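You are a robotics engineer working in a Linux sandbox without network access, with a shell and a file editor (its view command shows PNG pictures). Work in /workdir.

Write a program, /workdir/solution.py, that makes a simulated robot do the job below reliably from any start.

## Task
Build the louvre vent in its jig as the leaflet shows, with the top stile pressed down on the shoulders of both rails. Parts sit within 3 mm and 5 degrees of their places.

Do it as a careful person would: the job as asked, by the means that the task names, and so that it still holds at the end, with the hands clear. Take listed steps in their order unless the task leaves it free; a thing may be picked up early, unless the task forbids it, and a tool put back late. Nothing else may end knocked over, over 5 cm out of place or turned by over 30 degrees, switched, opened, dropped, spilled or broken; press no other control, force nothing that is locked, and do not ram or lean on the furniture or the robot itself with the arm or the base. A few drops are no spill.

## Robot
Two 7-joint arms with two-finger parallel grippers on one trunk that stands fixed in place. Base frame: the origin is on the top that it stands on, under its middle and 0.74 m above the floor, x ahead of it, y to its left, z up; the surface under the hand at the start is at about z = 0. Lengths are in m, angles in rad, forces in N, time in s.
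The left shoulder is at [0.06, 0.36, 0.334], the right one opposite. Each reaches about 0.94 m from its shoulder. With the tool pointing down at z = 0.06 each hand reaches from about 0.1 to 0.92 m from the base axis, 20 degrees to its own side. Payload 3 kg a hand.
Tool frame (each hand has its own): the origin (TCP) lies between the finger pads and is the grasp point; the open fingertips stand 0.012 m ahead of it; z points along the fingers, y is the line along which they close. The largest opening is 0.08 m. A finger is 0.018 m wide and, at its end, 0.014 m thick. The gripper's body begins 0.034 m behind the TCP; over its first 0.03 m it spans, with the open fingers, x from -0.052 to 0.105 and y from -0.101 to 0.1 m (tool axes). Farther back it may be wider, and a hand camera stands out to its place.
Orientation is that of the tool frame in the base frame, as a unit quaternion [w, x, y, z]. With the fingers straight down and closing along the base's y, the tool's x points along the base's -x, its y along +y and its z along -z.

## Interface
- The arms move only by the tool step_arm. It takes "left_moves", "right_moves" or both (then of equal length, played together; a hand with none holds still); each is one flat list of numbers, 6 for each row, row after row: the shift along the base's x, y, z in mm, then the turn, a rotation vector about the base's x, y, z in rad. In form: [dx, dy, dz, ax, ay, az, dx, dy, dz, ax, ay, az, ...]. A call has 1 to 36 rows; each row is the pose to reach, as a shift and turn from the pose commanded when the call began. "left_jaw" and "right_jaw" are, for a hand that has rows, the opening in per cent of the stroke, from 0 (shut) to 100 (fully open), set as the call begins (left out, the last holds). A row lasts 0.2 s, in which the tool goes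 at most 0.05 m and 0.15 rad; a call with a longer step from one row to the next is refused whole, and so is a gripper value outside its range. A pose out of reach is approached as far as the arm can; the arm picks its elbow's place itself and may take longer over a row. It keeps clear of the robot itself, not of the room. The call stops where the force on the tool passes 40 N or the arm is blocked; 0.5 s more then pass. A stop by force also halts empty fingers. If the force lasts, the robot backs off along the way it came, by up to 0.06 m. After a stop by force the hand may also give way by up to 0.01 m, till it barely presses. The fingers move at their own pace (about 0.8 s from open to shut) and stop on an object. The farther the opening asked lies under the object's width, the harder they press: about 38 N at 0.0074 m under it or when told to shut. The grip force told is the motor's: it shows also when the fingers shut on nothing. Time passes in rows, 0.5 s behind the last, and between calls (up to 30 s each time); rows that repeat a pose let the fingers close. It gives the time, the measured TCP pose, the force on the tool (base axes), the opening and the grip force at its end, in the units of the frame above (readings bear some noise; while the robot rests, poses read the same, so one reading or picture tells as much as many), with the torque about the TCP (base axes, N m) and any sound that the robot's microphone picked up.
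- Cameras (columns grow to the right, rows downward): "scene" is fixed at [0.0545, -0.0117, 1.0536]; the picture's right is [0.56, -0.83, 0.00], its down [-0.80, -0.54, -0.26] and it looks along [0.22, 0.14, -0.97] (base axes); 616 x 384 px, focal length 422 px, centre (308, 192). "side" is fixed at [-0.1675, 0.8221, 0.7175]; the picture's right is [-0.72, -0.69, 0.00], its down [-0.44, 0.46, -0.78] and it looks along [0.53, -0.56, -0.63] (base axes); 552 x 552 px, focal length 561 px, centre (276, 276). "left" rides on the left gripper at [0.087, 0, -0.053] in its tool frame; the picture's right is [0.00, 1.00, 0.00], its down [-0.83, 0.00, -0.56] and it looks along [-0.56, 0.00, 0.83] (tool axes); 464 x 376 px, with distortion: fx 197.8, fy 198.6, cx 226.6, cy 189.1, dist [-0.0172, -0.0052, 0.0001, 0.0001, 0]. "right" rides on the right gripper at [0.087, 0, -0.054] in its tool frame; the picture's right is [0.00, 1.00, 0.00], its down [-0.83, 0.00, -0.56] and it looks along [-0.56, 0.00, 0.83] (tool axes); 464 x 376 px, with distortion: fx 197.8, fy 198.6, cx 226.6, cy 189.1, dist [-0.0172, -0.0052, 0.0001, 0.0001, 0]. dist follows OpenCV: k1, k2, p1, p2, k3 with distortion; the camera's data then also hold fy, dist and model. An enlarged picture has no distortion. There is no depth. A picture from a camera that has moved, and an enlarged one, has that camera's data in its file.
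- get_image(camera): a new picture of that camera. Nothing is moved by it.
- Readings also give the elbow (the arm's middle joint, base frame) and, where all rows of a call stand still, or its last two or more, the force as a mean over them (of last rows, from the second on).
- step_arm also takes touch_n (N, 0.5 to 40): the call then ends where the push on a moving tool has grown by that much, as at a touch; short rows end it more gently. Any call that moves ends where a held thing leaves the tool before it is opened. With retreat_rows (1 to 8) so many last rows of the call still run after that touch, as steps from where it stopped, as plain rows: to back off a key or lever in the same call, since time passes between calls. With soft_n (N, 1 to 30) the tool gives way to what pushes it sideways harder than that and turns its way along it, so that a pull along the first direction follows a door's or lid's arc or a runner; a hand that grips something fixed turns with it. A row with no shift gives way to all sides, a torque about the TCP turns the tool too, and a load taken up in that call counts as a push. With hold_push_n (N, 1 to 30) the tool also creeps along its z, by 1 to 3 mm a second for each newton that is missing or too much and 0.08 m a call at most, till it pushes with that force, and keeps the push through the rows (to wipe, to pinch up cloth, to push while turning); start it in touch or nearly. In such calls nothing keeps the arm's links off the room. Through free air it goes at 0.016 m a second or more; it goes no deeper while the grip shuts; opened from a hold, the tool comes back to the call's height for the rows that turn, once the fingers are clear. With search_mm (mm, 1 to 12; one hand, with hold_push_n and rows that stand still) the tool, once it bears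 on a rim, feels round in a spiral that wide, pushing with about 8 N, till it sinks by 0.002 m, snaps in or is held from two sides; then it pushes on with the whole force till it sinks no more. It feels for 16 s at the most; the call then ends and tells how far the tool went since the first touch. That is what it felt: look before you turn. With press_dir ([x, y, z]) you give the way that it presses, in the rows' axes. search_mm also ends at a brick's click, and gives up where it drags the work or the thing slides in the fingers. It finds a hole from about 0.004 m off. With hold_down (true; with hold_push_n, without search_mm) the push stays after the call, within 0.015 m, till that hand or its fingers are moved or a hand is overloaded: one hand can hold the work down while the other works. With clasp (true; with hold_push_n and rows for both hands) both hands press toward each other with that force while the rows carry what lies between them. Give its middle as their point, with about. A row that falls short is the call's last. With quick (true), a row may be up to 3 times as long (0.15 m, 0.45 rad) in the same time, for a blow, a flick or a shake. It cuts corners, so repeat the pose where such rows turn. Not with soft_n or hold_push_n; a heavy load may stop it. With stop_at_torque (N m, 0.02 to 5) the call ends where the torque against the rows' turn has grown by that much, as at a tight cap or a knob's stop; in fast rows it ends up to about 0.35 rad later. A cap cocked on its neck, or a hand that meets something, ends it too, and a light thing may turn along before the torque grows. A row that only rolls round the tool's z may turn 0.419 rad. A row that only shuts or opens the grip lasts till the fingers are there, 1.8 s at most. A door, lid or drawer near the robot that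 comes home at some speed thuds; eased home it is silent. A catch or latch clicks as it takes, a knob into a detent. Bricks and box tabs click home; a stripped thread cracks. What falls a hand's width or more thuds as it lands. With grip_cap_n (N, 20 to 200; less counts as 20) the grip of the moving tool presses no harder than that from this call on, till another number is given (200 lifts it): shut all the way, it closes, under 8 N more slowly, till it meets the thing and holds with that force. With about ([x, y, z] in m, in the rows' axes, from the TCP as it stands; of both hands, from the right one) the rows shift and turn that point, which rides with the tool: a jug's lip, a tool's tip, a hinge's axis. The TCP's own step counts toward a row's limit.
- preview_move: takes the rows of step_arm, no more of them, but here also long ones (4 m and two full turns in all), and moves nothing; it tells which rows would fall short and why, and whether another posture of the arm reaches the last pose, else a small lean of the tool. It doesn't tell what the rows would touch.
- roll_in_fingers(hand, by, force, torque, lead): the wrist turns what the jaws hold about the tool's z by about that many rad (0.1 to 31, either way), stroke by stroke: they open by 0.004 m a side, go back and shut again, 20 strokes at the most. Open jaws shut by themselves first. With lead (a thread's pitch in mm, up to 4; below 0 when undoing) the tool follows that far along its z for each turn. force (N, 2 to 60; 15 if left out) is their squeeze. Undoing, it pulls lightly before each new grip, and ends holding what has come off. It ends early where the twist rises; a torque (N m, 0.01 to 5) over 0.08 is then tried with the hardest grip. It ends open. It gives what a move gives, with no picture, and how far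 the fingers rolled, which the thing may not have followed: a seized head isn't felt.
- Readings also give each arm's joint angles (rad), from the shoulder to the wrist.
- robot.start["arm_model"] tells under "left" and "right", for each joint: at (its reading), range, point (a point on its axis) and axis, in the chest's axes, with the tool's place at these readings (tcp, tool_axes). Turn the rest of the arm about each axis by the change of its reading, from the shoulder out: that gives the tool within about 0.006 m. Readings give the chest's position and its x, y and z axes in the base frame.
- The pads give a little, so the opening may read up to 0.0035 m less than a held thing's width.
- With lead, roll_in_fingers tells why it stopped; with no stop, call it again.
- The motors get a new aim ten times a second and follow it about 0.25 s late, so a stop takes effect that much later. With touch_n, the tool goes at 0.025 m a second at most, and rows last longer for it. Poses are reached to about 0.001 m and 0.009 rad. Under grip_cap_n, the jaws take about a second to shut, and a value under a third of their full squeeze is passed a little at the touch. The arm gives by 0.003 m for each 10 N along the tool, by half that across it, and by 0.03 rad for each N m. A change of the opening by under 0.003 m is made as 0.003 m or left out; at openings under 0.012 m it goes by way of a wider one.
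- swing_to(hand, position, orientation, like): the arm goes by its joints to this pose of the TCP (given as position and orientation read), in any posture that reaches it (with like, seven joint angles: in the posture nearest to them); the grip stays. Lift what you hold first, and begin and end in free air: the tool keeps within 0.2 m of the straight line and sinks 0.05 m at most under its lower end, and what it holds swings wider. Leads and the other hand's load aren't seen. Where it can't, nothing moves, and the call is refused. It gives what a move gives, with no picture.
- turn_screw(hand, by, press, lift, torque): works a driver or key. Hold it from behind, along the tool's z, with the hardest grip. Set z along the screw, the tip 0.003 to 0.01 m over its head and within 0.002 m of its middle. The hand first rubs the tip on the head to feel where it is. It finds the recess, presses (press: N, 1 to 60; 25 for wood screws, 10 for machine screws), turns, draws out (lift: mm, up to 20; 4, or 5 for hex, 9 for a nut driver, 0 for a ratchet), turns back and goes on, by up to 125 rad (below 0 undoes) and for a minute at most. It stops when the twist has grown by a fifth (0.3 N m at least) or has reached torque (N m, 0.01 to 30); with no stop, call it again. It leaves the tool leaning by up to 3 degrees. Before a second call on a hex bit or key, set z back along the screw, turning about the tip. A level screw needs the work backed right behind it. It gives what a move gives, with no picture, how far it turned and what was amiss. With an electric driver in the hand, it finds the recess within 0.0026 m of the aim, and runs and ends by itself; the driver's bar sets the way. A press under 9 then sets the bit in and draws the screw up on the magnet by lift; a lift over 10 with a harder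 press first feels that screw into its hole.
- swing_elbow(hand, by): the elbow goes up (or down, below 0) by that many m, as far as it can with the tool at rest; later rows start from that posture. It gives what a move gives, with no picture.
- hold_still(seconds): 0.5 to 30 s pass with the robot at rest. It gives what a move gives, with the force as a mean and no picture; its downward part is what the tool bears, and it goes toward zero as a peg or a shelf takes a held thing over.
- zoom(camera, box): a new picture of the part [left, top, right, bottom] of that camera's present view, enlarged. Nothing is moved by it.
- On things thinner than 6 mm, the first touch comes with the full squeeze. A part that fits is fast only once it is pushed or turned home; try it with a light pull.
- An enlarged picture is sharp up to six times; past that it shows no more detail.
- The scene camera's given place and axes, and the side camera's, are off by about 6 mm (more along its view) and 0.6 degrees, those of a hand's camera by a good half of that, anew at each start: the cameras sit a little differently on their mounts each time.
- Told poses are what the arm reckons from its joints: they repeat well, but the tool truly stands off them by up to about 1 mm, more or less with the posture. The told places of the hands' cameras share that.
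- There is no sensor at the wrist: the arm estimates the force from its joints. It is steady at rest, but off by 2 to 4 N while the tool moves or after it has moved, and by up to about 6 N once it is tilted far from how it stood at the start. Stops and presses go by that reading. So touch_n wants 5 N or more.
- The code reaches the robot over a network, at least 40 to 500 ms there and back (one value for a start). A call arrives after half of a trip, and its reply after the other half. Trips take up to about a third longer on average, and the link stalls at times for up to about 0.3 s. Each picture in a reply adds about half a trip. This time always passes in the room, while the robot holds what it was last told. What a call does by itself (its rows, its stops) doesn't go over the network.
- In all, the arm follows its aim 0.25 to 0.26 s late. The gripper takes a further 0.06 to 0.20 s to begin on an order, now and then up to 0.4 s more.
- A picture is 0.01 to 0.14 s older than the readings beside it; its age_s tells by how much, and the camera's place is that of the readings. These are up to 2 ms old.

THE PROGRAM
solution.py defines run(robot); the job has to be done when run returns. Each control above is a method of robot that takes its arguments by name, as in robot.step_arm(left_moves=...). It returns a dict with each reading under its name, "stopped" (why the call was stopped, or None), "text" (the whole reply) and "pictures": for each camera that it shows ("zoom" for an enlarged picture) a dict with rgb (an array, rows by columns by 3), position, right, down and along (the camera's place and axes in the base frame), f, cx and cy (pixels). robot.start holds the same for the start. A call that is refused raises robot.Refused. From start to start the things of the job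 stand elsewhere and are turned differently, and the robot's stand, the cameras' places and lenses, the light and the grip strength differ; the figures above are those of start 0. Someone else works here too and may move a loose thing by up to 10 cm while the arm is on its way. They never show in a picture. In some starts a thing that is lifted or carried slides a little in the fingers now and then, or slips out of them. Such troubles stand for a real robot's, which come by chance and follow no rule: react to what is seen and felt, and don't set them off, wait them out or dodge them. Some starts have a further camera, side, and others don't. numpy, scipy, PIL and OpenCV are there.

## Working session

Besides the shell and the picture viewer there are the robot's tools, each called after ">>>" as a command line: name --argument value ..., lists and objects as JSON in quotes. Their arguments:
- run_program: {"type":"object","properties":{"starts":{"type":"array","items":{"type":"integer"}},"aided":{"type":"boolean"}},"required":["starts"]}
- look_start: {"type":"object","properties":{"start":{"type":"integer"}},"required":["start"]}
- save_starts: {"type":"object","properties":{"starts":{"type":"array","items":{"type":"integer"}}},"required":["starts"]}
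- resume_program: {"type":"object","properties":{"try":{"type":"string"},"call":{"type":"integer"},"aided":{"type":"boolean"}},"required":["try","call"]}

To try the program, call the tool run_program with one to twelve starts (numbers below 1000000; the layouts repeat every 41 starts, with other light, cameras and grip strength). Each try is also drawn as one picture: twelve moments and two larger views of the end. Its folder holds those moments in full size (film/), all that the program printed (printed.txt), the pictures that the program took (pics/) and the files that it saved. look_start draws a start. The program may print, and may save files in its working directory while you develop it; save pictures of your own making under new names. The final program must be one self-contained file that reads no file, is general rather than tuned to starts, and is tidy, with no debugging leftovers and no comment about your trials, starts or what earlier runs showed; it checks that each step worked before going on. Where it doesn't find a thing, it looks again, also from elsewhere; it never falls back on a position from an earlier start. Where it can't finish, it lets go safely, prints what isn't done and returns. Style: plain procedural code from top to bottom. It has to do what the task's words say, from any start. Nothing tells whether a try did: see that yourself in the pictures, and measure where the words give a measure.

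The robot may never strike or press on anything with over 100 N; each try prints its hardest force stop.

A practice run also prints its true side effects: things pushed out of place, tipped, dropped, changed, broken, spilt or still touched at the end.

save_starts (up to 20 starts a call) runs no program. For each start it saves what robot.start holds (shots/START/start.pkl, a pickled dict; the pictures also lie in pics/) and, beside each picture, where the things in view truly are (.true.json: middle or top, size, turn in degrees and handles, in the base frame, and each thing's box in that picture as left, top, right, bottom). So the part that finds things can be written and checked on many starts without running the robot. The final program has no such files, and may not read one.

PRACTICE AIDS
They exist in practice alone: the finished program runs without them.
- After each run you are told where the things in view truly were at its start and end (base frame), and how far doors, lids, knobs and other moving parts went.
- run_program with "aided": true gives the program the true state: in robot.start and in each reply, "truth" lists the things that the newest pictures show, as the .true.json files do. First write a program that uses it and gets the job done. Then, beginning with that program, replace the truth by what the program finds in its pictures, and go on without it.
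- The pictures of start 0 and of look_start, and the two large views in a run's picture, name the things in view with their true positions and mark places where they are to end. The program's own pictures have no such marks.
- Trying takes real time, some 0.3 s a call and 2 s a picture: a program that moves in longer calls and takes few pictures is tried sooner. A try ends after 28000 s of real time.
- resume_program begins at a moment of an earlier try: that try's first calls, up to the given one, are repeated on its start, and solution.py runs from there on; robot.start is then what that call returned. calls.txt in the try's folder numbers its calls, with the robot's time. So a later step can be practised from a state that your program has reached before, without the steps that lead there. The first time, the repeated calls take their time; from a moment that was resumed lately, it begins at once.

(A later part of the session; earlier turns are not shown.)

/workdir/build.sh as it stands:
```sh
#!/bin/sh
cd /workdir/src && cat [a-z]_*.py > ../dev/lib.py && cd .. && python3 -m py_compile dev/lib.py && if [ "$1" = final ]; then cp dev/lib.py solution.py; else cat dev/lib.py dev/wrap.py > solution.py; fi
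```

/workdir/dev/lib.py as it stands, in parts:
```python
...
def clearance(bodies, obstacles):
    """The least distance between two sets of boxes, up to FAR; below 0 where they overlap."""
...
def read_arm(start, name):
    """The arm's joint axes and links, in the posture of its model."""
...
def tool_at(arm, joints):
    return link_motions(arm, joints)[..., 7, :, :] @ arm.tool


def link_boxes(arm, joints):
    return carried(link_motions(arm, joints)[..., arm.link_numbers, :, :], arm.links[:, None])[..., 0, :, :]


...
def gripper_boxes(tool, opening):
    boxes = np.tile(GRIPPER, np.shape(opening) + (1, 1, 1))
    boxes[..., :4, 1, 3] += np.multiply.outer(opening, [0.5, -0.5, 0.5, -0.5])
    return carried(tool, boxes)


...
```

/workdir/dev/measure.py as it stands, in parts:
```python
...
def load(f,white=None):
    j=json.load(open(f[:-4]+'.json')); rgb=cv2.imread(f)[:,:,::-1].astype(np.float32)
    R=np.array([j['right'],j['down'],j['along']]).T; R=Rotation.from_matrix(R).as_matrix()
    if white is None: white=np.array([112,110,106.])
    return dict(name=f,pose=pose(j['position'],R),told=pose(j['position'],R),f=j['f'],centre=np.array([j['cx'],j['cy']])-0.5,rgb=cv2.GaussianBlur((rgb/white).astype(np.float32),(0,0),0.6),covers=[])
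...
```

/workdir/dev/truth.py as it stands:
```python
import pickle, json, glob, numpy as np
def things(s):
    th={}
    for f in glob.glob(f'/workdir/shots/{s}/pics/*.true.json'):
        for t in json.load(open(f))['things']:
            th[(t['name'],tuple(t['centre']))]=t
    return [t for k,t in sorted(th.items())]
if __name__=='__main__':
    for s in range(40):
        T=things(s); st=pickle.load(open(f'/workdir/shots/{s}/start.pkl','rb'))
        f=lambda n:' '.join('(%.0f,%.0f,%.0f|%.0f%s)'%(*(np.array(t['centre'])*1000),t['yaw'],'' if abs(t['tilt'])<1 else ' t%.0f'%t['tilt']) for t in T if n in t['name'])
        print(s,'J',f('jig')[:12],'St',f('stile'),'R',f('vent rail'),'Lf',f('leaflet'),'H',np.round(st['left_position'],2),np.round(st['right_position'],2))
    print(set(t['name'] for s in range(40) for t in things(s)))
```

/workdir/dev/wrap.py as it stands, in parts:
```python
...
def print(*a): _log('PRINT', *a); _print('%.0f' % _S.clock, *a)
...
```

```bash
cd /workdir/dev; cat world.py | head -40; cat > t_ref.py <<'EOF'
import pickle,sys,glob
from lib import *
np.seterr(all='ignore'); np.set_printoptions(precision=2,suppress=True,linewidth=200)
start=pickle.load(open(sorted(glob.glob('../shots/*/start.pkl'))[0],'rb'))
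arms={n:read_arm(start,n) for n in ('left','right')}
arms['left'].other,arms['right'].other=arms['right'],arms['left']
for f in sorted(glob.glob('../runs/0[34]*/refused.pkl')):
    print(f)
    for r in pickle.load(open(f,'rb')):
        a=arms[r['arm']]; way=np.linspace(r['q0'],r['like'],9); T=tool_at(a,way)
        hand=gripper_boxes(T,r['opening'])
        print(' ',r['arm'],'%.0f'%r['t'],r['text'][:30],r['q0'],r['like'],T[0,:3,3],T[-1,:3,3])
        print('     hand-keepout',clearance(hand,a.keep_out[None])*1000,'hand-own',clearance(hand,link_boxes(a,way)[:,:4])*1000)
EOF
python3 t_ref.py
```

```text
from lib import *
import pickle
from truth import things
def down(x,y,z,yaw=0,tilt=0): return flat(x,y,z,yaw*DEG)@turn(Y,tilt*DEG)@pose(axes=np.diag([-1.,1,-1]))
def thing(m,T): return Record(model=m,pose=T,studied=True,setbacks=0)
def true_things(s):
    T=things(s); out=[]
    sl=np.array([t['centre'] for t in T if 'slat' in t['name']])
    c=(sl.max(0)+sl.min(0))/2
    jx=round((c[0]-0.075-0.135)/0.05)*0.05+0.135; jy=round((c[1]+0.3)/0.05)*0.05
    out+=[thing(JIG,flat(jx,jy,0,90*DEG)),thing(RACK,flat(jx+0.075,jy-0.3,0,0)),thing(STAND,flat(jx+0.075,jy+0.29,0,0))]
    for t in T:
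        x,y,z=t['centre']; yaw=t['yaw']*DEG
        if 'leaflet' in t['name']: out.append(thing(LEAFLET,flat(x,y,0,yaw+90*DEG)@shift(-0.0985)@LEAFLET.rest))
        if 'stile' in t['name']: out.append(thing(STILE,flat(x,y,z,yaw)))
        if 'rail' in t['name']: out.append(thing(RAIL,flat(x,y,z,yaw)@turn(X,t['tilt']*DEG)))
        if 'slat' in t['name']: out.append(thing(SLAT,flat(x,y,z,yaw)))
    return out
def world(s):
    st=pickle.load(open(f'/workdir/shots/{s}/start.pkl','rb'))
    arms=[read_arm(st,h) for h in ('left','right')]; arms[0].other,arms[1].other=arms[1],arms[0]
    for a,sg in zip(arms,(1,-1)):
        a.joints=PARK; a.opening=0.04; a.told=tool_at(a,PARK)
    th=true_things(s)
    return Record(arms=arms,things=th,jig=th[0],tries=0,chance=0,random=np.random.default_rng(0))
../runs/033_start49/refused.pkl
  left 822 it found no way there; nothing [-0.66  0.17  0.81  2.61  2.32 -0.24 -0.38] [-0.04 -0.21 -0.32  2.72  0.09  1.24  0.07] [0.4  0.38 0.11] [0.32 0.43 0.18]
     hand-keepout [30. 30. 30. 30. 30. 30. 30. 30. 30.] hand-own [30. 30. 30. 30. 30. 30. 30. 30. 30.]
  left 822 it found no way there; nothing [-0.66  0.17  0.81  2.61  2.32 -0.24 -0.38] [-0.12 -0.2   0.87  2.61  2.19  0.05  0.39] [0.4  0.38 0.11] [0.44 0.13 0.22]
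     hand-keepout [30. 30. 30. 30. 30. 30. 30. 30. 30.] hand-own [30. 30. 30. 30. 30. 30. 30. 30. 30.]
../runs/033_start57/refused.pkl
  left 691 it found no way there; nothing [ 0.79  0.3  -1.24  2.77 -2.31 -0.39  1.25] [ 0.17 -0.42 -0.33  2.64 -1.28  0.87  0.56] [0.3  0.41 0.09] [0.49 0.51 0.32]
     hand-keepout [30. 30. 30. 30. 30. 30. 30. 30. 30.] hand-own [30. 30. 30. 30. 30. 30. 30. 30. 30.]
  left 736 it found no way there; nothing [ 1.01  0.08 -0.85  2.79 -2.47 -0.23  0.77] [ 0.8   0.16  0.19  2.29 -1.37  0.07  0.01] [0.29 0.25 0.09] [ 0.32 -0.17  0.24]
     hand-keepout [30. 30. 30. 30. 30. 30. 30. 30. 30.] hand-own [30. 30. 30. 30. 30. 30. 30. 30. 30.]
  left 736 it found no way there; nothing [ 1.01  0.08 -0.85  2.79 -2.47 -0.23  0.77] [ 1.13 -0.26 -0.58  2.8  -0.91  0.29 -0.38] [0.29 0.25 0.09] [0.39 0.1  0.2 ]
     hand-keepout [30. 30. 30. 30. 30. 30. 30. 30. 30.] hand-own [30. 30. 30. 30. 30. 30. 30. 30. 30.]
../runs/033_start63/refused.pkl
  right 333 it found no way there; nothing [-0.06 -0.26  1.3   2.42 -0.34  0.92 -1.92] [-0.43  0.13  1.6   2.44 -0.88  0.59 -1.99] [0.27 0.05 0.24] [0.28 0.11 0.22]
     hand-keepout [30. 30. 30. 30. 30. 30. 30. 30. 30.] hand-own [30. 30. 30. 30. 30. 30. 30. 30. 30.]
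../runs/038_start97/refused.pkl
  left 667 it found no way there; nothing [-0.33  0.04 -0.11  2.81  0.17  0.55 -2.96] [-0.03 -0.55  0.14  2.73 -0.55  1.32 -0.55] [0.35 0.49 0.08] [0.36 0.43 0.3 ]
     hand-keepout [30. 30. 30. 30. 30. 30. 30. 30. 30.] hand-own [30. 30. 30. 30. 30. 30. 30. 30. 30.]
../runs/043_start90/refused.pkl
  left 710 it found no way there; nothing [-0.74  0.16  0.9   2.7   2.51 -0.33 -0.34] [-0.31 -0.16  0.91  2.65  1.84  0.36 -1.04] [0.33 0.38 0.1 ] [0.45 0.13 0.2 ]
     hand-keepout [30. 30. 30. 30. 30. 30. 30. 30. 30.] hand-own [30. 30. 30. 30. 30. 30. 30. 30. 30.]
  left 710 it found no way there; nothing [-0.74  0.16  0.9   2.7   2.51 -0.33 -0.34] [-1.06 -0.5   0.58  2.85  0.57  1.2  -1.09] [0.33 0.38 0.1 ] [0.31 0.45 0.2 ]
     hand-keepout [30. 30. 30. 30. 30. 30. 30. 30. 30.] hand-own [30. 30. 30. 30. 30. 30. 30. 30. 30.]
  left 710 it found no way there; nothing [-0.74  0.16  0.9   2.7   2.51 -0.33 -0.34] [ 0.19  0.01  0.43  2.49  2.44  0.17 -1.28] [0.33 0.38 0.1 ] [0.47 0.11 0.19]
     hand-keepout [30. 30. 30. 30. 30. 30. 30. 30. 30.] hand-own [30. 30. 30. 30. 30. 30. 30. 30. 30.]
  left 710 it found no way there; nothing [-0.74  0.16  0.9   2.7   2.51 -0.33 -0.34] [-0.03 -0.29  0.07  2.77  0.6   0.56 -0.18] [0.33 0.38 0.1 ] [0.46 0.33 0.21]
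     hand-keepout [30. 30. 30. 30. 30. 30. 30. 30. 30.] hand-own [30. 30. 30. 30. 30. 30. 30. 30. 30.]
```

```bash
cd /workdir; ./build.sh final; cmp solution.py runs/042_start40/solution.py && echo same
```

```text
same
```

>>> run_program --starts '[111,112,113,114,115,116,117,118,119,120,121,123]'

```text
start 111: the program ran to its end; ended at 865 s after 429 calls; force stops 0; side effects: none; picture: runs/044_start111/film.png
truly, at the start (base frame, m): slotted stile middle [0.43, 0.038, 0.012], turned -101.0 degrees; slotted stile middle [0.518, 0.033, 0.012], turned -91.0 degrees; vent rail middle [0.29, 0.277, 0.019], turned 114.0 degrees; vent rail middle [0.296, 0.457, 0.017], turned 29.0 degrees; louvre slat middle [0.368, -0.146, 0.085], turned 0.0 degrees; louvre slat middle [0.368, -0.198, 0.085], turned 0.0 degrees; louvre slat middle [0.368, -0.254, 0.085], turned 0.0 degrees; louvre slat middle [0.452, -0.15, 0.085], turned 0.0 degrees; louvre slat middle [0.452, -0.198, 0.085], turned 0.0 degrees; louvre slat middle [0.452, -0.25, 0.085], turned 0.0 degrees; leaflet middle [0.659, 0.146, 0.133], turned -89.0 degrees
truly, at the end (base frame, m): slotted stile middle [0.335, 0.1, 0.024], turned -90.0 degrees; slotted stile middle [0.335, 0.1, 0.158], turned 90.0 degrees; vent rail middle [0.335, -0.012, 0.091], turned -90.0 degrees; vent rail middle [0.335, 0.212, 0.091], turned -90.0 degrees; louvre slat middle [0.335, 0.175, 0.091], turned -45.0 degrees; louvre slat middle [0.335, 0.115, 0.091], turned -45.0 degrees; louvre slat middle [0.335, 0.055, 0.091], turned -45.0 degrees; louvre slat middle [0.335, 0.145, 0.091], turned -45.0 degrees; louvre slat middle [0.335, 0.085, 0.091], turned -45.0 degrees; louvre slat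 middle [0.335, 0.025, 0.091], turned -45.0 degrees
it found no way there; nothing moved
it found no way there; nothing moved
it found no way there; nothing moved
it found no way there; nothing moved
it found no way there; nothing moved
The vent is built.

start 112: the program ran to its end; ended at 1043 s after 498 calls; force stops 1, the hardest at 40 N; side effects: none; picture: runs/044_start112/film.png
truly, at the start (base frame, m): slotted stile middle [0.366, 0.034, 0.012], turned -79.0 degrees; slotted stile middle [0.471, 0.067, 0.012], turned -90.0 degrees; vent rail middle [0.444, 0.337, 0.017], turned 5.0 degrees; vent rail middle [0.253, 0.413, 0.017], turned 162.0 degrees; louvre slat middle [0.318, -0.196, 0.085], turned 0.0 degrees; louvre slat middle [0.318, -0.248, 0.085], turned 0.0 degrees; louvre slat middle [0.318, -0.304, 0.085], turned 0.0 degrees; louvre slat middle [0.402, -0.2, 0.085], turned 0.0 degrees; louvre slat middle [0.402, -0.248, 0.085], turned 0.0 degrees; louvre slat middle [0.402, -0.3, 0.085], turned 0.0 degrees; leaflet middle [0.625, 0.071, 0.133], turned -87.0 degrees
truly, at the end (base frame, m): slotted stile middle [0.285, 0.05, 0.024], turned -90.0 degrees; slotted stile middle [0.285, 0.05, 0.158], turned -90.0 degrees; vent rail middle [0.285, 0.161, 0.091], turned 90.0 degrees; vent rail middle [0.285, -0.062, 0.091], turned 90.0 degrees; louvre slat middle [0.285, 0.125, 0.091], turned -45.0 degrees; louvre slat middle [0.285, 0.065, 0.091], turned -45.0 degrees; louvre slat middle [0.285, 0.005, 0.091], turned -45.0 degrees; louvre slat middle [0.285, 0.095, 0.091], turned -45.0 degrees; louvre slat middle [0.285, 0.035, 0.091], turned -45.0 degrees; louvre slat middle [0.285, -0.025, 0.091], turned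 -45.0 degrees
the stile slipped out of the right hand
the slat slipped out of the left hand
the slat slipped out of the right hand
the slat slipped out of the right hand
the left hand did not get hold of the slat
The vent is built.

start 113: the program ran to its end; ended at 689 s after 381 calls; force stops 0; side effects: none; picture: runs/044_start113/film.png
truly, at the start (base frame, m): slotted stile middle [0.275, -0.062, 0.012], turned -89.0 degrees; slotted stile middle [0.356, -0.04, 0.012], turned -88.0 degrees; vent rail middle [0.256, 0.427, 0.017], turned 57.0 degrees; vent rail middle [0.314, 0.311, 0.037], turned -92.0 degrees; louvre slat middle [0.218, -0.246, 0.085], turned 0.0 degrees; louvre slat middle [0.218, -0.298, 0.085], turned 0.0 degrees; louvre slat middle [0.218, -0.354, 0.085], turned 0.0 degrees; louvre slat middle [0.302, -0.25, 0.085], turned 0.0 degrees; louvre slat middle [0.302, -0.298, 0.085], turned 0.0 degrees; louvre slat middle [0.302, -0.35, 0.085], turned 0.0 degrees; leaflet middle [0.525, -0.01, 0.133], turned -91.0 degrees
truly, at the end (base frame, m): slotted stile middle [0.185, 0.0, 0.024], turned -90.0 degrees; slotted stile middle [0.185, 0.0, 0.158], turned -90.0 degrees; vent rail middle [0.185, -0.112, 0.091], turned 90.0 degrees; vent rail middle [0.185, 0.112, 0.091], turned -90.0 degrees; louvre slat middle [0.185, 0.075, 0.091], turned 135.0 degrees; louvre slat middle [0.185, 0.015, 0.091], turned -45.0 degrees; louvre slat middle [0.185, -0.045, 0.091], turned -45.0 degrees; louvre slat middle [0.185, 0.045, 0.091], turned -45.0 degrees; louvre slat middle [0.185, -0.015, 0.091], turned 135.0 degrees; louvre slat middle [0.185, -0.075, 0.091], turned 135.0 degrees
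it found no way there; nothing moved
The vent is built.

start 114: the program ran to its end; ended at 733 s after 382 calls; force stops 0; side effects: none; picture: runs/044_start114/film.png
truly, at the start (base frame, m): slotted stile middle [0.423, 0.069, 0.012], turned -81.0 degrees; slotted stile middle [0.51, 0.127, 0.012], turned 83.0 degrees; vent rail middle [0.367, 0.291, 0.017], turned -104.0 degrees; vent rail middle [0.283, 0.416, 0.017], turned 0.0 degrees; louvre slat middle [0.368, -0.146, 0.085], turned 0.0 degrees; louvre slat middle [0.368, -0.198, 0.085], turned 0.0 degrees; louvre slat middle [0.368, -0.254, 0.085], turned 0.0 degrees; louvre slat middle [0.452, -0.15, 0.085], turned 0.0 degrees; louvre slat middle [0.452, -0.198, 0.085], turned 0.0 degrees; louvre slat middle [0.452, -0.25, 0.085], turned 0.0 degrees; leaflet middle [0.668, 0.05, 0.133], turned -90.0 degrees
truly, at the end (base frame, m): slotted stile middle [0.335, 0.1, 0.024], turned -90.0 degrees; slotted stile middle [0.335, 0.1, 0.158], turned 90.0 degrees; vent rail middle [0.335, -0.012, 0.091], turned -90.0 degrees; vent rail middle [0.335, 0.212, 0.091], turned 90.0 degrees; louvre slat middle [0.335, 0.175, 0.091], turned -45.0 degrees; louvre slat middle [0.335, 0.115, 0.091], turned -45.0 degrees; louvre slat middle [0.335, 0.055, 0.091], turned -45.0 degrees; louvre slat middle [0.335, 0.145, 0.091], turned -45.0 degrees; louvre slat middle [0.335, 0.085, 0.091], turned 135.0 degrees; louvre slat middle [0.335, 0.025, 0.091], turned -45.0 degrees
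the slat slipped out of the left hand
The vent is built.

start 115: the program ran to its end; ended at 778 s after 432 calls; force stops 0; side effects: none; picture: runs/044_start115/film.png
truly, at the start (base frame, m): slotted stile middle [0.415, 0.045, 0.012], turned -83.0 degrees; slotted stile middle [0.508, 0.139, 0.012], turned -95.0 degrees; vent rail middle [0.602, 0.4, 0.017], turned -16.0 degrees; vent rail middle [0.349, 0.343, 0.017], turned 15.0 degrees; louvre slat middle [0.368, -0.146, 0.085], turned 0.0 degrees; louvre slat middle [0.368, -0.198, 0.085], turned 0.0 degrees; louvre slat middle [0.368, -0.254, 0.085], turned 0.0 degrees; louvre slat middle [0.452, -0.15, 0.085], turned 0.0 degrees; louvre slat middle [0.452, -0.198, 0.085], turned 0.0 degrees; louvre slat middle [0.452, -0.25, 0.085], turned 0.0 degrees; leaflet middle [0.676, 0.036, 0.133], turned -87.0 degrees
truly, at the end (base frame, m): slotted stile middle [0.335, 0.1, 0.024], turned -90.0 degrees; slotted stile middle [0.335, 0.1, 0.158], turned 90.0 degrees; vent rail middle [0.335, 0.212, 0.091], turned -90.0 degrees; vent rail middle [0.335, -0.012, 0.091], turned 90.0 degrees; louvre slat middle [0.335, 0.175, 0.091], turned -45.0 degrees; louvre slat middle [0.335, 0.115, 0.091], turned -45.0 degrees; louvre slat middle [0.335, 0.055, 0.091], turned -45.0 degrees; louvre slat middle [0.335, 0.145, 0.091], turned -45.0 degrees; louvre slat middle [0.335, 0.085, 0.091], turned -45.0 degrees; louvre slat middle [0.335, 0.025, 0.091], turned -45.0 degrees
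the slat slipped out of the right hand
the stile has slid in the right hand
The vent is built.

start 116: the program ran to its end; ended at 761 s after 383 calls; force stops 0; side effects: none; picture: runs/044_start116/film.png
truly, at the start (base frame, m): slotted stile middle [0.433, -0.001, 0.012], turned 89.0 degrees; slotted stile middle [0.49, 0.009, 0.012], turned -89.0 degrees; vent rail middle [0.316, 0.32, 0.017], turned 46.0 degrees; vent rail middle [0.534, 0.409, 0.017], turned 129.0 degrees; louvre slat middle [0.368, -0.246, 0.085], turned 0.0 degrees; louvre slat middle [0.368, -0.298, 0.085], turned 0.0 degrees; louvre slat middle [0.368, -0.354, 0.085], turned 0.0 degrees; louvre slat middle [0.452, -0.25, 0.085], turned 0.0 degrees; louvre slat middle [0.452, -0.298, 0.085], turned 0.0 degrees; louvre slat middle [0.452, -0.35, 0.085], turned 0.0 degrees; leaflet middle [0.662, 0.002, 0.133], turned -91.0 degrees
truly, at the end (base frame, m): slotted stile middle [0.335, -0.001, 0.024], turned 90.0 degrees; slotted stile middle [0.335, -0.001, 0.158], turned -90.0 degrees; vent rail middle [0.335, -0.112, 0.091], turned 90.0 degrees; vent rail middle [0.335, 0.111, 0.091], turned -90.0 degrees; louvre slat middle [0.335, 0.075, 0.091], turned -45.0 degrees; louvre slat middle [0.335, 0.015, 0.091], turned -45.0 degrees; louvre slat middle [0.335, -0.045, 0.091], turned -45.0 degrees; louvre slat middle [0.335, 0.045, 0.091], turned -45.0 degrees; louvre slat middle [0.335, -0.015, 0.091], turned -45.0 degrees; louvre slat middle [0.335, -0.076, 0.091], turned -45.0 degrees
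the rail slipped out of the left hand
it found no way there; nothing moved
The vent is built.

start 117: the program ran to its end; ended at 667 s after 354 calls; force stops 0; side effects: none; picture: runs/044_start117/film.png
truly, at the start (base frame, m): slotted stile middle [0.419, 0.104, 0.012], turned -84.0 degrees; slotted stile middle [0.491, 0.09, 0.012], turned -94.0 degrees; vent rail middle [0.405, 0.282, 0.017], turned -96.0 degrees; vent rail middle [0.208, 0.34, 0.017], turned -38.0 degrees; louvre slat middle [0.368, -0.146, 0.085], turned 0.0 degrees; louvre slat middle [0.368, -0.198, 0.085], turned 0.0 degrees; louvre slat middle [0.368, -0.254, 0.085], turned 0.0 degrees; louvre slat middle [0.452, -0.15, 0.085], turned 0.0 degrees; louvre slat middle [0.452, -0.198, 0.085], turned 0.0 degrees; louvre slat middle [0.452, -0.25, 0.085], turned 0.0 degrees; leaflet middle [0.667, 0.068, 0.133], turned -91.0 degrees
truly, at the end (base frame, m): slotted stile middle [0.335, 0.1, 0.024], turned -90.0 degrees; slotted stile middle [0.335, 0.1, 0.158], turned -90.0 degrees; vent rail middle [0.335, 0.212, 0.091], turned -90.0 degrees; vent rail middle [0.335, -0.013, 0.091], turned 90.0 degrees; louvre slat middle [0.335, 0.175, 0.091], turned -45.0 degrees; louvre slat middle [0.335, 0.115, 0.091], turned -45.0 degrees; louvre slat middle [0.335, 0.055, 0.091], turned -45.0 degrees; louvre slat middle [0.335, 0.145, 0.091], turned -45.0 degrees; louvre slat middle [0.335, 0.085, 0.091], turned -45.0 degrees; louvre slat middle [0.335, 0.025, 0.091], turned -45.0 degrees
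The vent is built.

start 118: the program ran to its end; ended at 710 s after 381 calls; force stops 0; side effects: none; picture: runs/044_start118/film.png
truly, at the start (base frame, m): slotted stile middle [0.429, 0.037, 0.012], turned -100.0 degrees; slotted stile middle [0.514, -0.033, 0.012], turned -87.0 degrees; vent rail middle [0.302, 0.422, 0.017], turned 83.0 degrees; vent rail middle [0.482, 0.318, 0.017], turned 168.0 degrees; louvre slat middle [0.368, -0.246, 0.085], turned 0.0 degrees; louvre slat middle [0.368, -0.298, 0.085], turned 0.0 degrees; louvre slat middle [0.368, -0.354, 0.085], turned 0.0 degrees; louvre slat middle [0.452, -0.25, 0.085], turned 0.0 degrees; louvre slat middle [0.452, -0.298, 0.085], turned 0.0 degrees; louvre slat middle [0.452, -0.35, 0.085], turned 0.0 degrees; leaflet middle [0.67, 0.068, 0.133], turned -86.0 degrees
truly, at the end (base frame, m): slotted stile middle [0.335, 0.0, 0.024], turned -90.0 degrees; slotted stile middle [0.335, 0.0, 0.158], turned -90.0 degrees; vent rail middle [0.335, -0.112, 0.091], turned 90.0 degrees; vent rail middle [0.335, 0.112, 0.091], turned 90.0 degrees; louvre slat middle [0.335, 0.075, 0.091], turned -45.0 degrees; louvre slat middle [0.335, 0.015, 0.091], turned -45.0 degrees; louvre slat middle [0.335, -0.045, 0.091], turned -45.0 degrees; louvre slat middle [0.335, 0.045, 0.091], turned -45.0 degrees; louvre slat middle [0.335, -0.015, 0.091], turned -45.0 degrees; louvre slat middle [0.335, -0.075, 0.091], turned -45.0 degrees
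The vent is built.

start 119: the program ran to its end; ended at 942 s after 416 calls; force stops 0; side effects: none; picture: runs/044_start119/film.png
truly, at the start (base frame, m): slotted stile middle [0.43, 0.078, 0.012], turned -83.0 degrees; slotted stile middle [0.515, 0.039, 0.012], turned -93.0 degrees; vent rail middle [0.266, 0.302, 0.017], turned 154.0 degrees; vent rail middle [0.516, 0.273, 0.017], turned -58.0 degrees; louvre slat middle [0.368, -0.146, 0.085], turned 0.0 degrees; louvre slat middle [0.368, -0.198, 0.085], turned 0.0 degrees; louvre slat middle [0.368, -0.254, 0.085], turned 0.0 degrees; louvre slat middle [0.452, -0.15, 0.085], turned 0.0 degrees; louvre slat middle [0.452, -0.198, 0.085], turned 0.0 degrees; louvre slat middle [0.452, -0.25, 0.085], turned 0.0 degrees; leaflet middle [0.684, 0.1, 0.133], turned -90.0 degrees
truly, at the end (base frame, m): slotted stile middle [0.335, 0.1, 0.024], turned -90.0 degrees; slotted stile middle [0.335, 0.1, 0.158], turned -90.0 degrees; vent rail middle [0.335, -0.012, 0.091], turned 90.0 degrees; vent rail middle [0.335, 0.212, 0.091], turned -90.0 degrees; louvre slat middle [0.335, 0.174, 0.091], turned -45.0 degrees; louvre slat middle [0.335, 0.115, 0.091], turned -45.0 degrees; louvre slat middle [0.335, 0.055, 0.091], turned -45.0 degrees; louvre slat middle [0.335, 0.145, 0.091], turned -45.0 degrees; louvre slat middle [0.335, 0.085, 0.091], turned -45.0 degrees; louvre slat middle [0.335, 0.025, 0.091], turned -45.0 degrees
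the right hand did not get hold of the rail
The vent is built.

start 120: the program ran to its end; ended at 802 s after 369 calls; force stops 0; side effects: none; picture: runs/044_start120/film.png
truly, at the start (base frame, m): slotted stile middle [0.338, 0.131, 0.012], turned -87.0 degrees; slotted stile middle [0.407, 0.172, 0.012], turned -85.0 degrees; vent rail middle [0.424, 0.376, 0.017], turned 23.0 degrees; vent rail middle [0.19, 0.446, 0.018], turned 2.0 degrees; louvre slat middle [0.268, -0.096, 0.085], turned 0.0 degrees; louvre slat middle [0.268, -0.148, 0.085], turned 0.0 degrees; louvre slat middle [0.268, -0.204, 0.085], turned 0.0 degrees; louvre slat middle [0.352, -0.1, 0.085], turned 0.0 degrees; louvre slat middle [0.352, -0.148, 0.085], turned 0.0 degrees; louvre slat middle [0.352, -0.2, 0.085], turned 0.0 degrees; leaflet middle [0.584, 0.15, 0.133], turned -90.0 degrees
truly, at the end (base frame, m): slotted stile middle [0.235, 0.15, 0.024], turned -90.0 degrees; slotted stile middle [0.235, 0.15, 0.158], turned -90.0 degrees; vent rail middle [0.235, 0.262, 0.091], turned 90.0 degrees; vent rail middle [0.235, 0.038, 0.091], turned 90.0 degrees; louvre slat middle [0.235, 0.224, 0.091], turned 135.0 degrees; louvre slat middle [0.235, 0.164, 0.091], turned -45.0 degrees; louvre slat middle [0.235, 0.104, 0.091], turned -45.0 degrees; louvre slat middle [0.235, 0.194, 0.091], turned -45.0 degrees; louvre slat middle [0.235, 0.134, 0.091], turned -45.0 degrees; louvre slat middle [0.235, 0.074, 0.091], turned -45.0 degrees
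it found no way there; nothing moved
The vent is built.

start 121: the program ran to its end; ended at 882 s after 434 calls; force stops 0; side effects: none; picture: runs/044_start121/film.png
truly, at the start (base frame, m): slotted stile middle [0.364, 0.003, 0.012], turned -84.0 degrees; slotted stile middle [0.438, -0.042, 0.012], turned -86.0 degrees; vent rail middle [0.56, 0.259, 0.017], turned 111.0 degrees; vent rail middle [0.307, 0.231, 0.017], turned -150.0 degrees; louvre slat middle [0.318, -0.246, 0.085], turned 0.0 degrees; louvre slat middle [0.318, -0.298, 0.085], turned 0.0 degrees; louvre slat middle [0.318, -0.354, 0.085], turned 0.0 degrees; louvre slat middle [0.402, -0.25, 0.085], turned 0.0 degrees; louvre slat middle [0.402, -0.298, 0.085], turned 0.0 degrees; louvre slat middle [0.402, -0.35, 0.085], turned 0.0 degrees; leaflet middle [0.61, -0.022, 0.133], turned -93.0 degrees
truly, at the end (base frame, m): slotted stile middle [0.285, 0.0, 0.024], turned 90.0 degrees; slotted stile middle [0.285, 0.0, 0.158], turned -90.0 degrees; vent rail middle [0.285, 0.112, 0.091], turned 90.0 degrees; vent rail middle [0.285, -0.112, 0.091], turned -90.0 degrees; louvre slat middle [0.285, 0.075, 0.091], turned -45.0 degrees; louvre slat middle [0.285, 0.015, 0.091], turned -45.0 degrees; louvre slat middle [0.285, -0.045, 0.091], turned -45.0 degrees; louvre slat middle [0.285, 0.045, 0.091], turned 135.0 degrees; louvre slat middle [0.285, -0.015, 0.091], turned -45.0 degrees; louvre slat middle [0.285, -0.075, 0.091], turned -45.0 degrees
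the stile slipped out of the left hand
the slat slipped out of the left hand
the rail slipped out of the left hand
the stile has slid in the left hand
The vent is built.

start 123: the program ran to its end; ended at 782 s after 374 calls; force stops 0; side effects: none; picture: runs/044_start123/film.png
truly, at the start (base frame, m): slotted stile middle [0.434, 0.126, 0.012], turned -99.0 degrees; slotted stile middle [0.51, 0.138, 0.012], turned -88.0 degrees; vent rail middle [0.287, 0.608, 0.017], turned -73.0 degrees; vent rail middle [0.278, 0.421, 0.017], turned -173.0 degrees; louvre slat middle [0.368, -0.096, 0.085], turned 0.0 degrees; louvre slat middle [0.368, -0.148, 0.085], turned 0.0 degrees; louvre slat middle [0.368, -0.204, 0.085], turned 0.0 degrees; louvre slat middle [0.452, -0.1, 0.085], turned 0.0 degrees; louvre slat middle [0.452, -0.148, 0.085], turned 0.0 degrees; louvre slat middle [0.452, -0.2, 0.085], turned 0.0 degrees; leaflet middle [0.661, 0.119, 0.133], turned -93.0 degrees
truly, at the end (base frame, m): slotted stile middle [0.335, 0.15, 0.024], turned -90.0 degrees; slotted stile middle [0.335, 0.15, 0.158], turned -90.0 degrees; vent rail middle [0.334, 0.262, 0.091], turned 90.0 degrees; vent rail middle [0.335, 0.038, 0.091], turned 90.0 degrees; louvre slat middle [0.335, 0.225, 0.091], turned -45.0 degrees; louvre slat middle [0.335, 0.165, 0.091], turned -45.0 degrees; louvre slat middle [0.335, 0.105, 0.091], turned -45.0 degrees; louvre slat middle [0.335, 0.195, 0.091], turned -45.0 degrees; louvre slat middle [0.335, 0.135, 0.091], turned -45.0 degrees; louvre slat middle [0.335, 0.075, 0.091], turned -45.0 degrees
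the rail has slid in the right hand
The vent is built.
```

View /workdir/runs/044_start112/film.png

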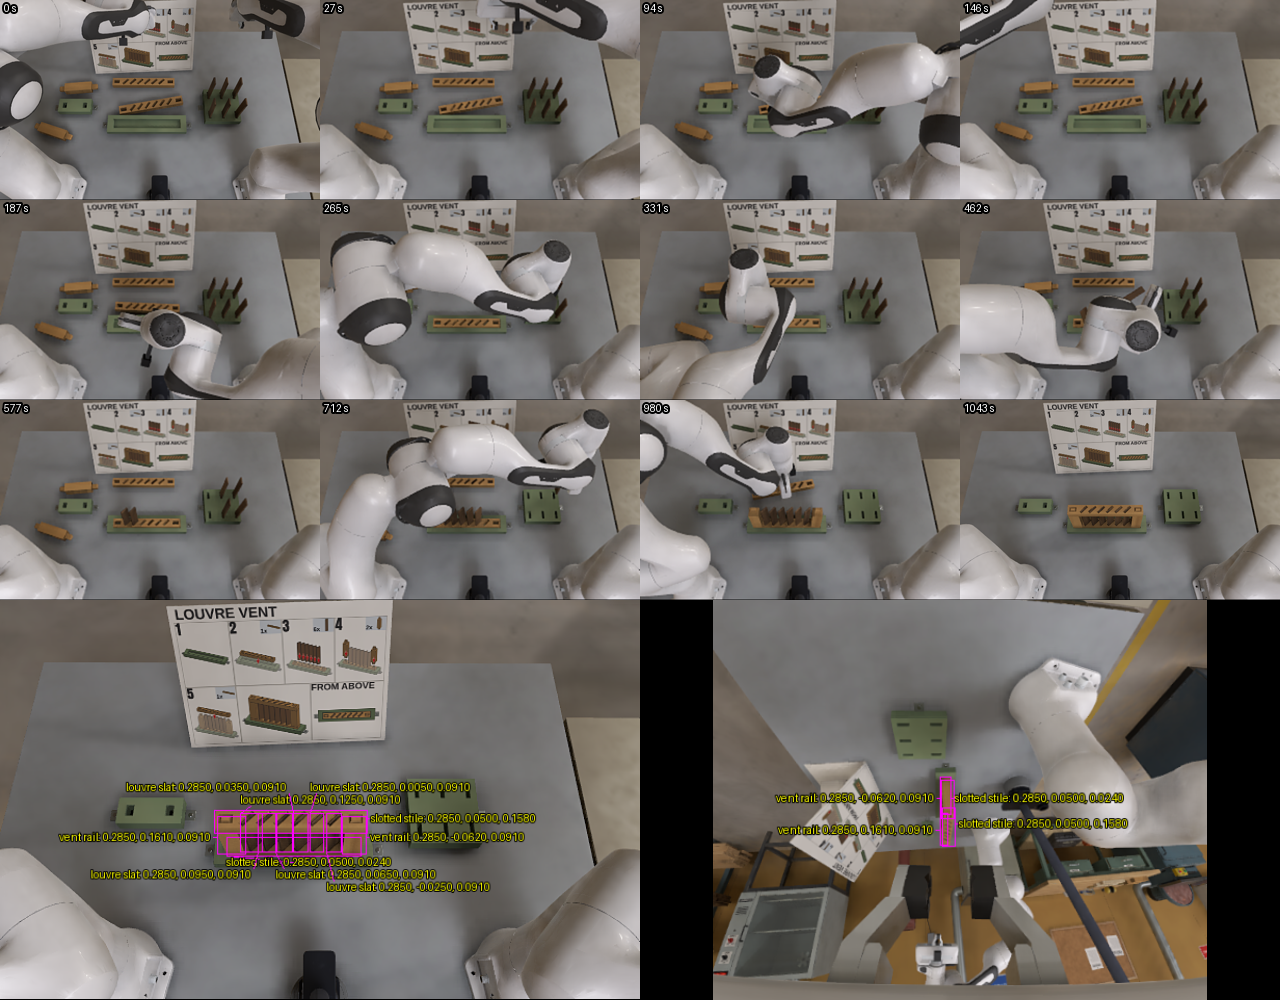

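```bash
cd /workdir; cmp solution.py runs/044_start123/solution.py && echo "solution.py is the tested file"; cat runs/04[24]_start*/printed.txt | sed -E 's/the (slat|rail|stile)/the part/; s/(left|right) //' | sort | uniq -c; echo "tries with slips: $(grep -l slipped runs/04[24]_start*/printed.txt | wc -l)"; grep -nE "open\(|pickle|truth|imwrite|wrapper" solution.py
```

```text
solution.py is the tested file
     24 The vent is built.
     12 it found no way there; nothing moved
      2 the hand did not get hold of the part
      3 the part has slid in the hand
      1 the part is not where it was
     13 the part slipped out of the hand
tries with slips: 7
```

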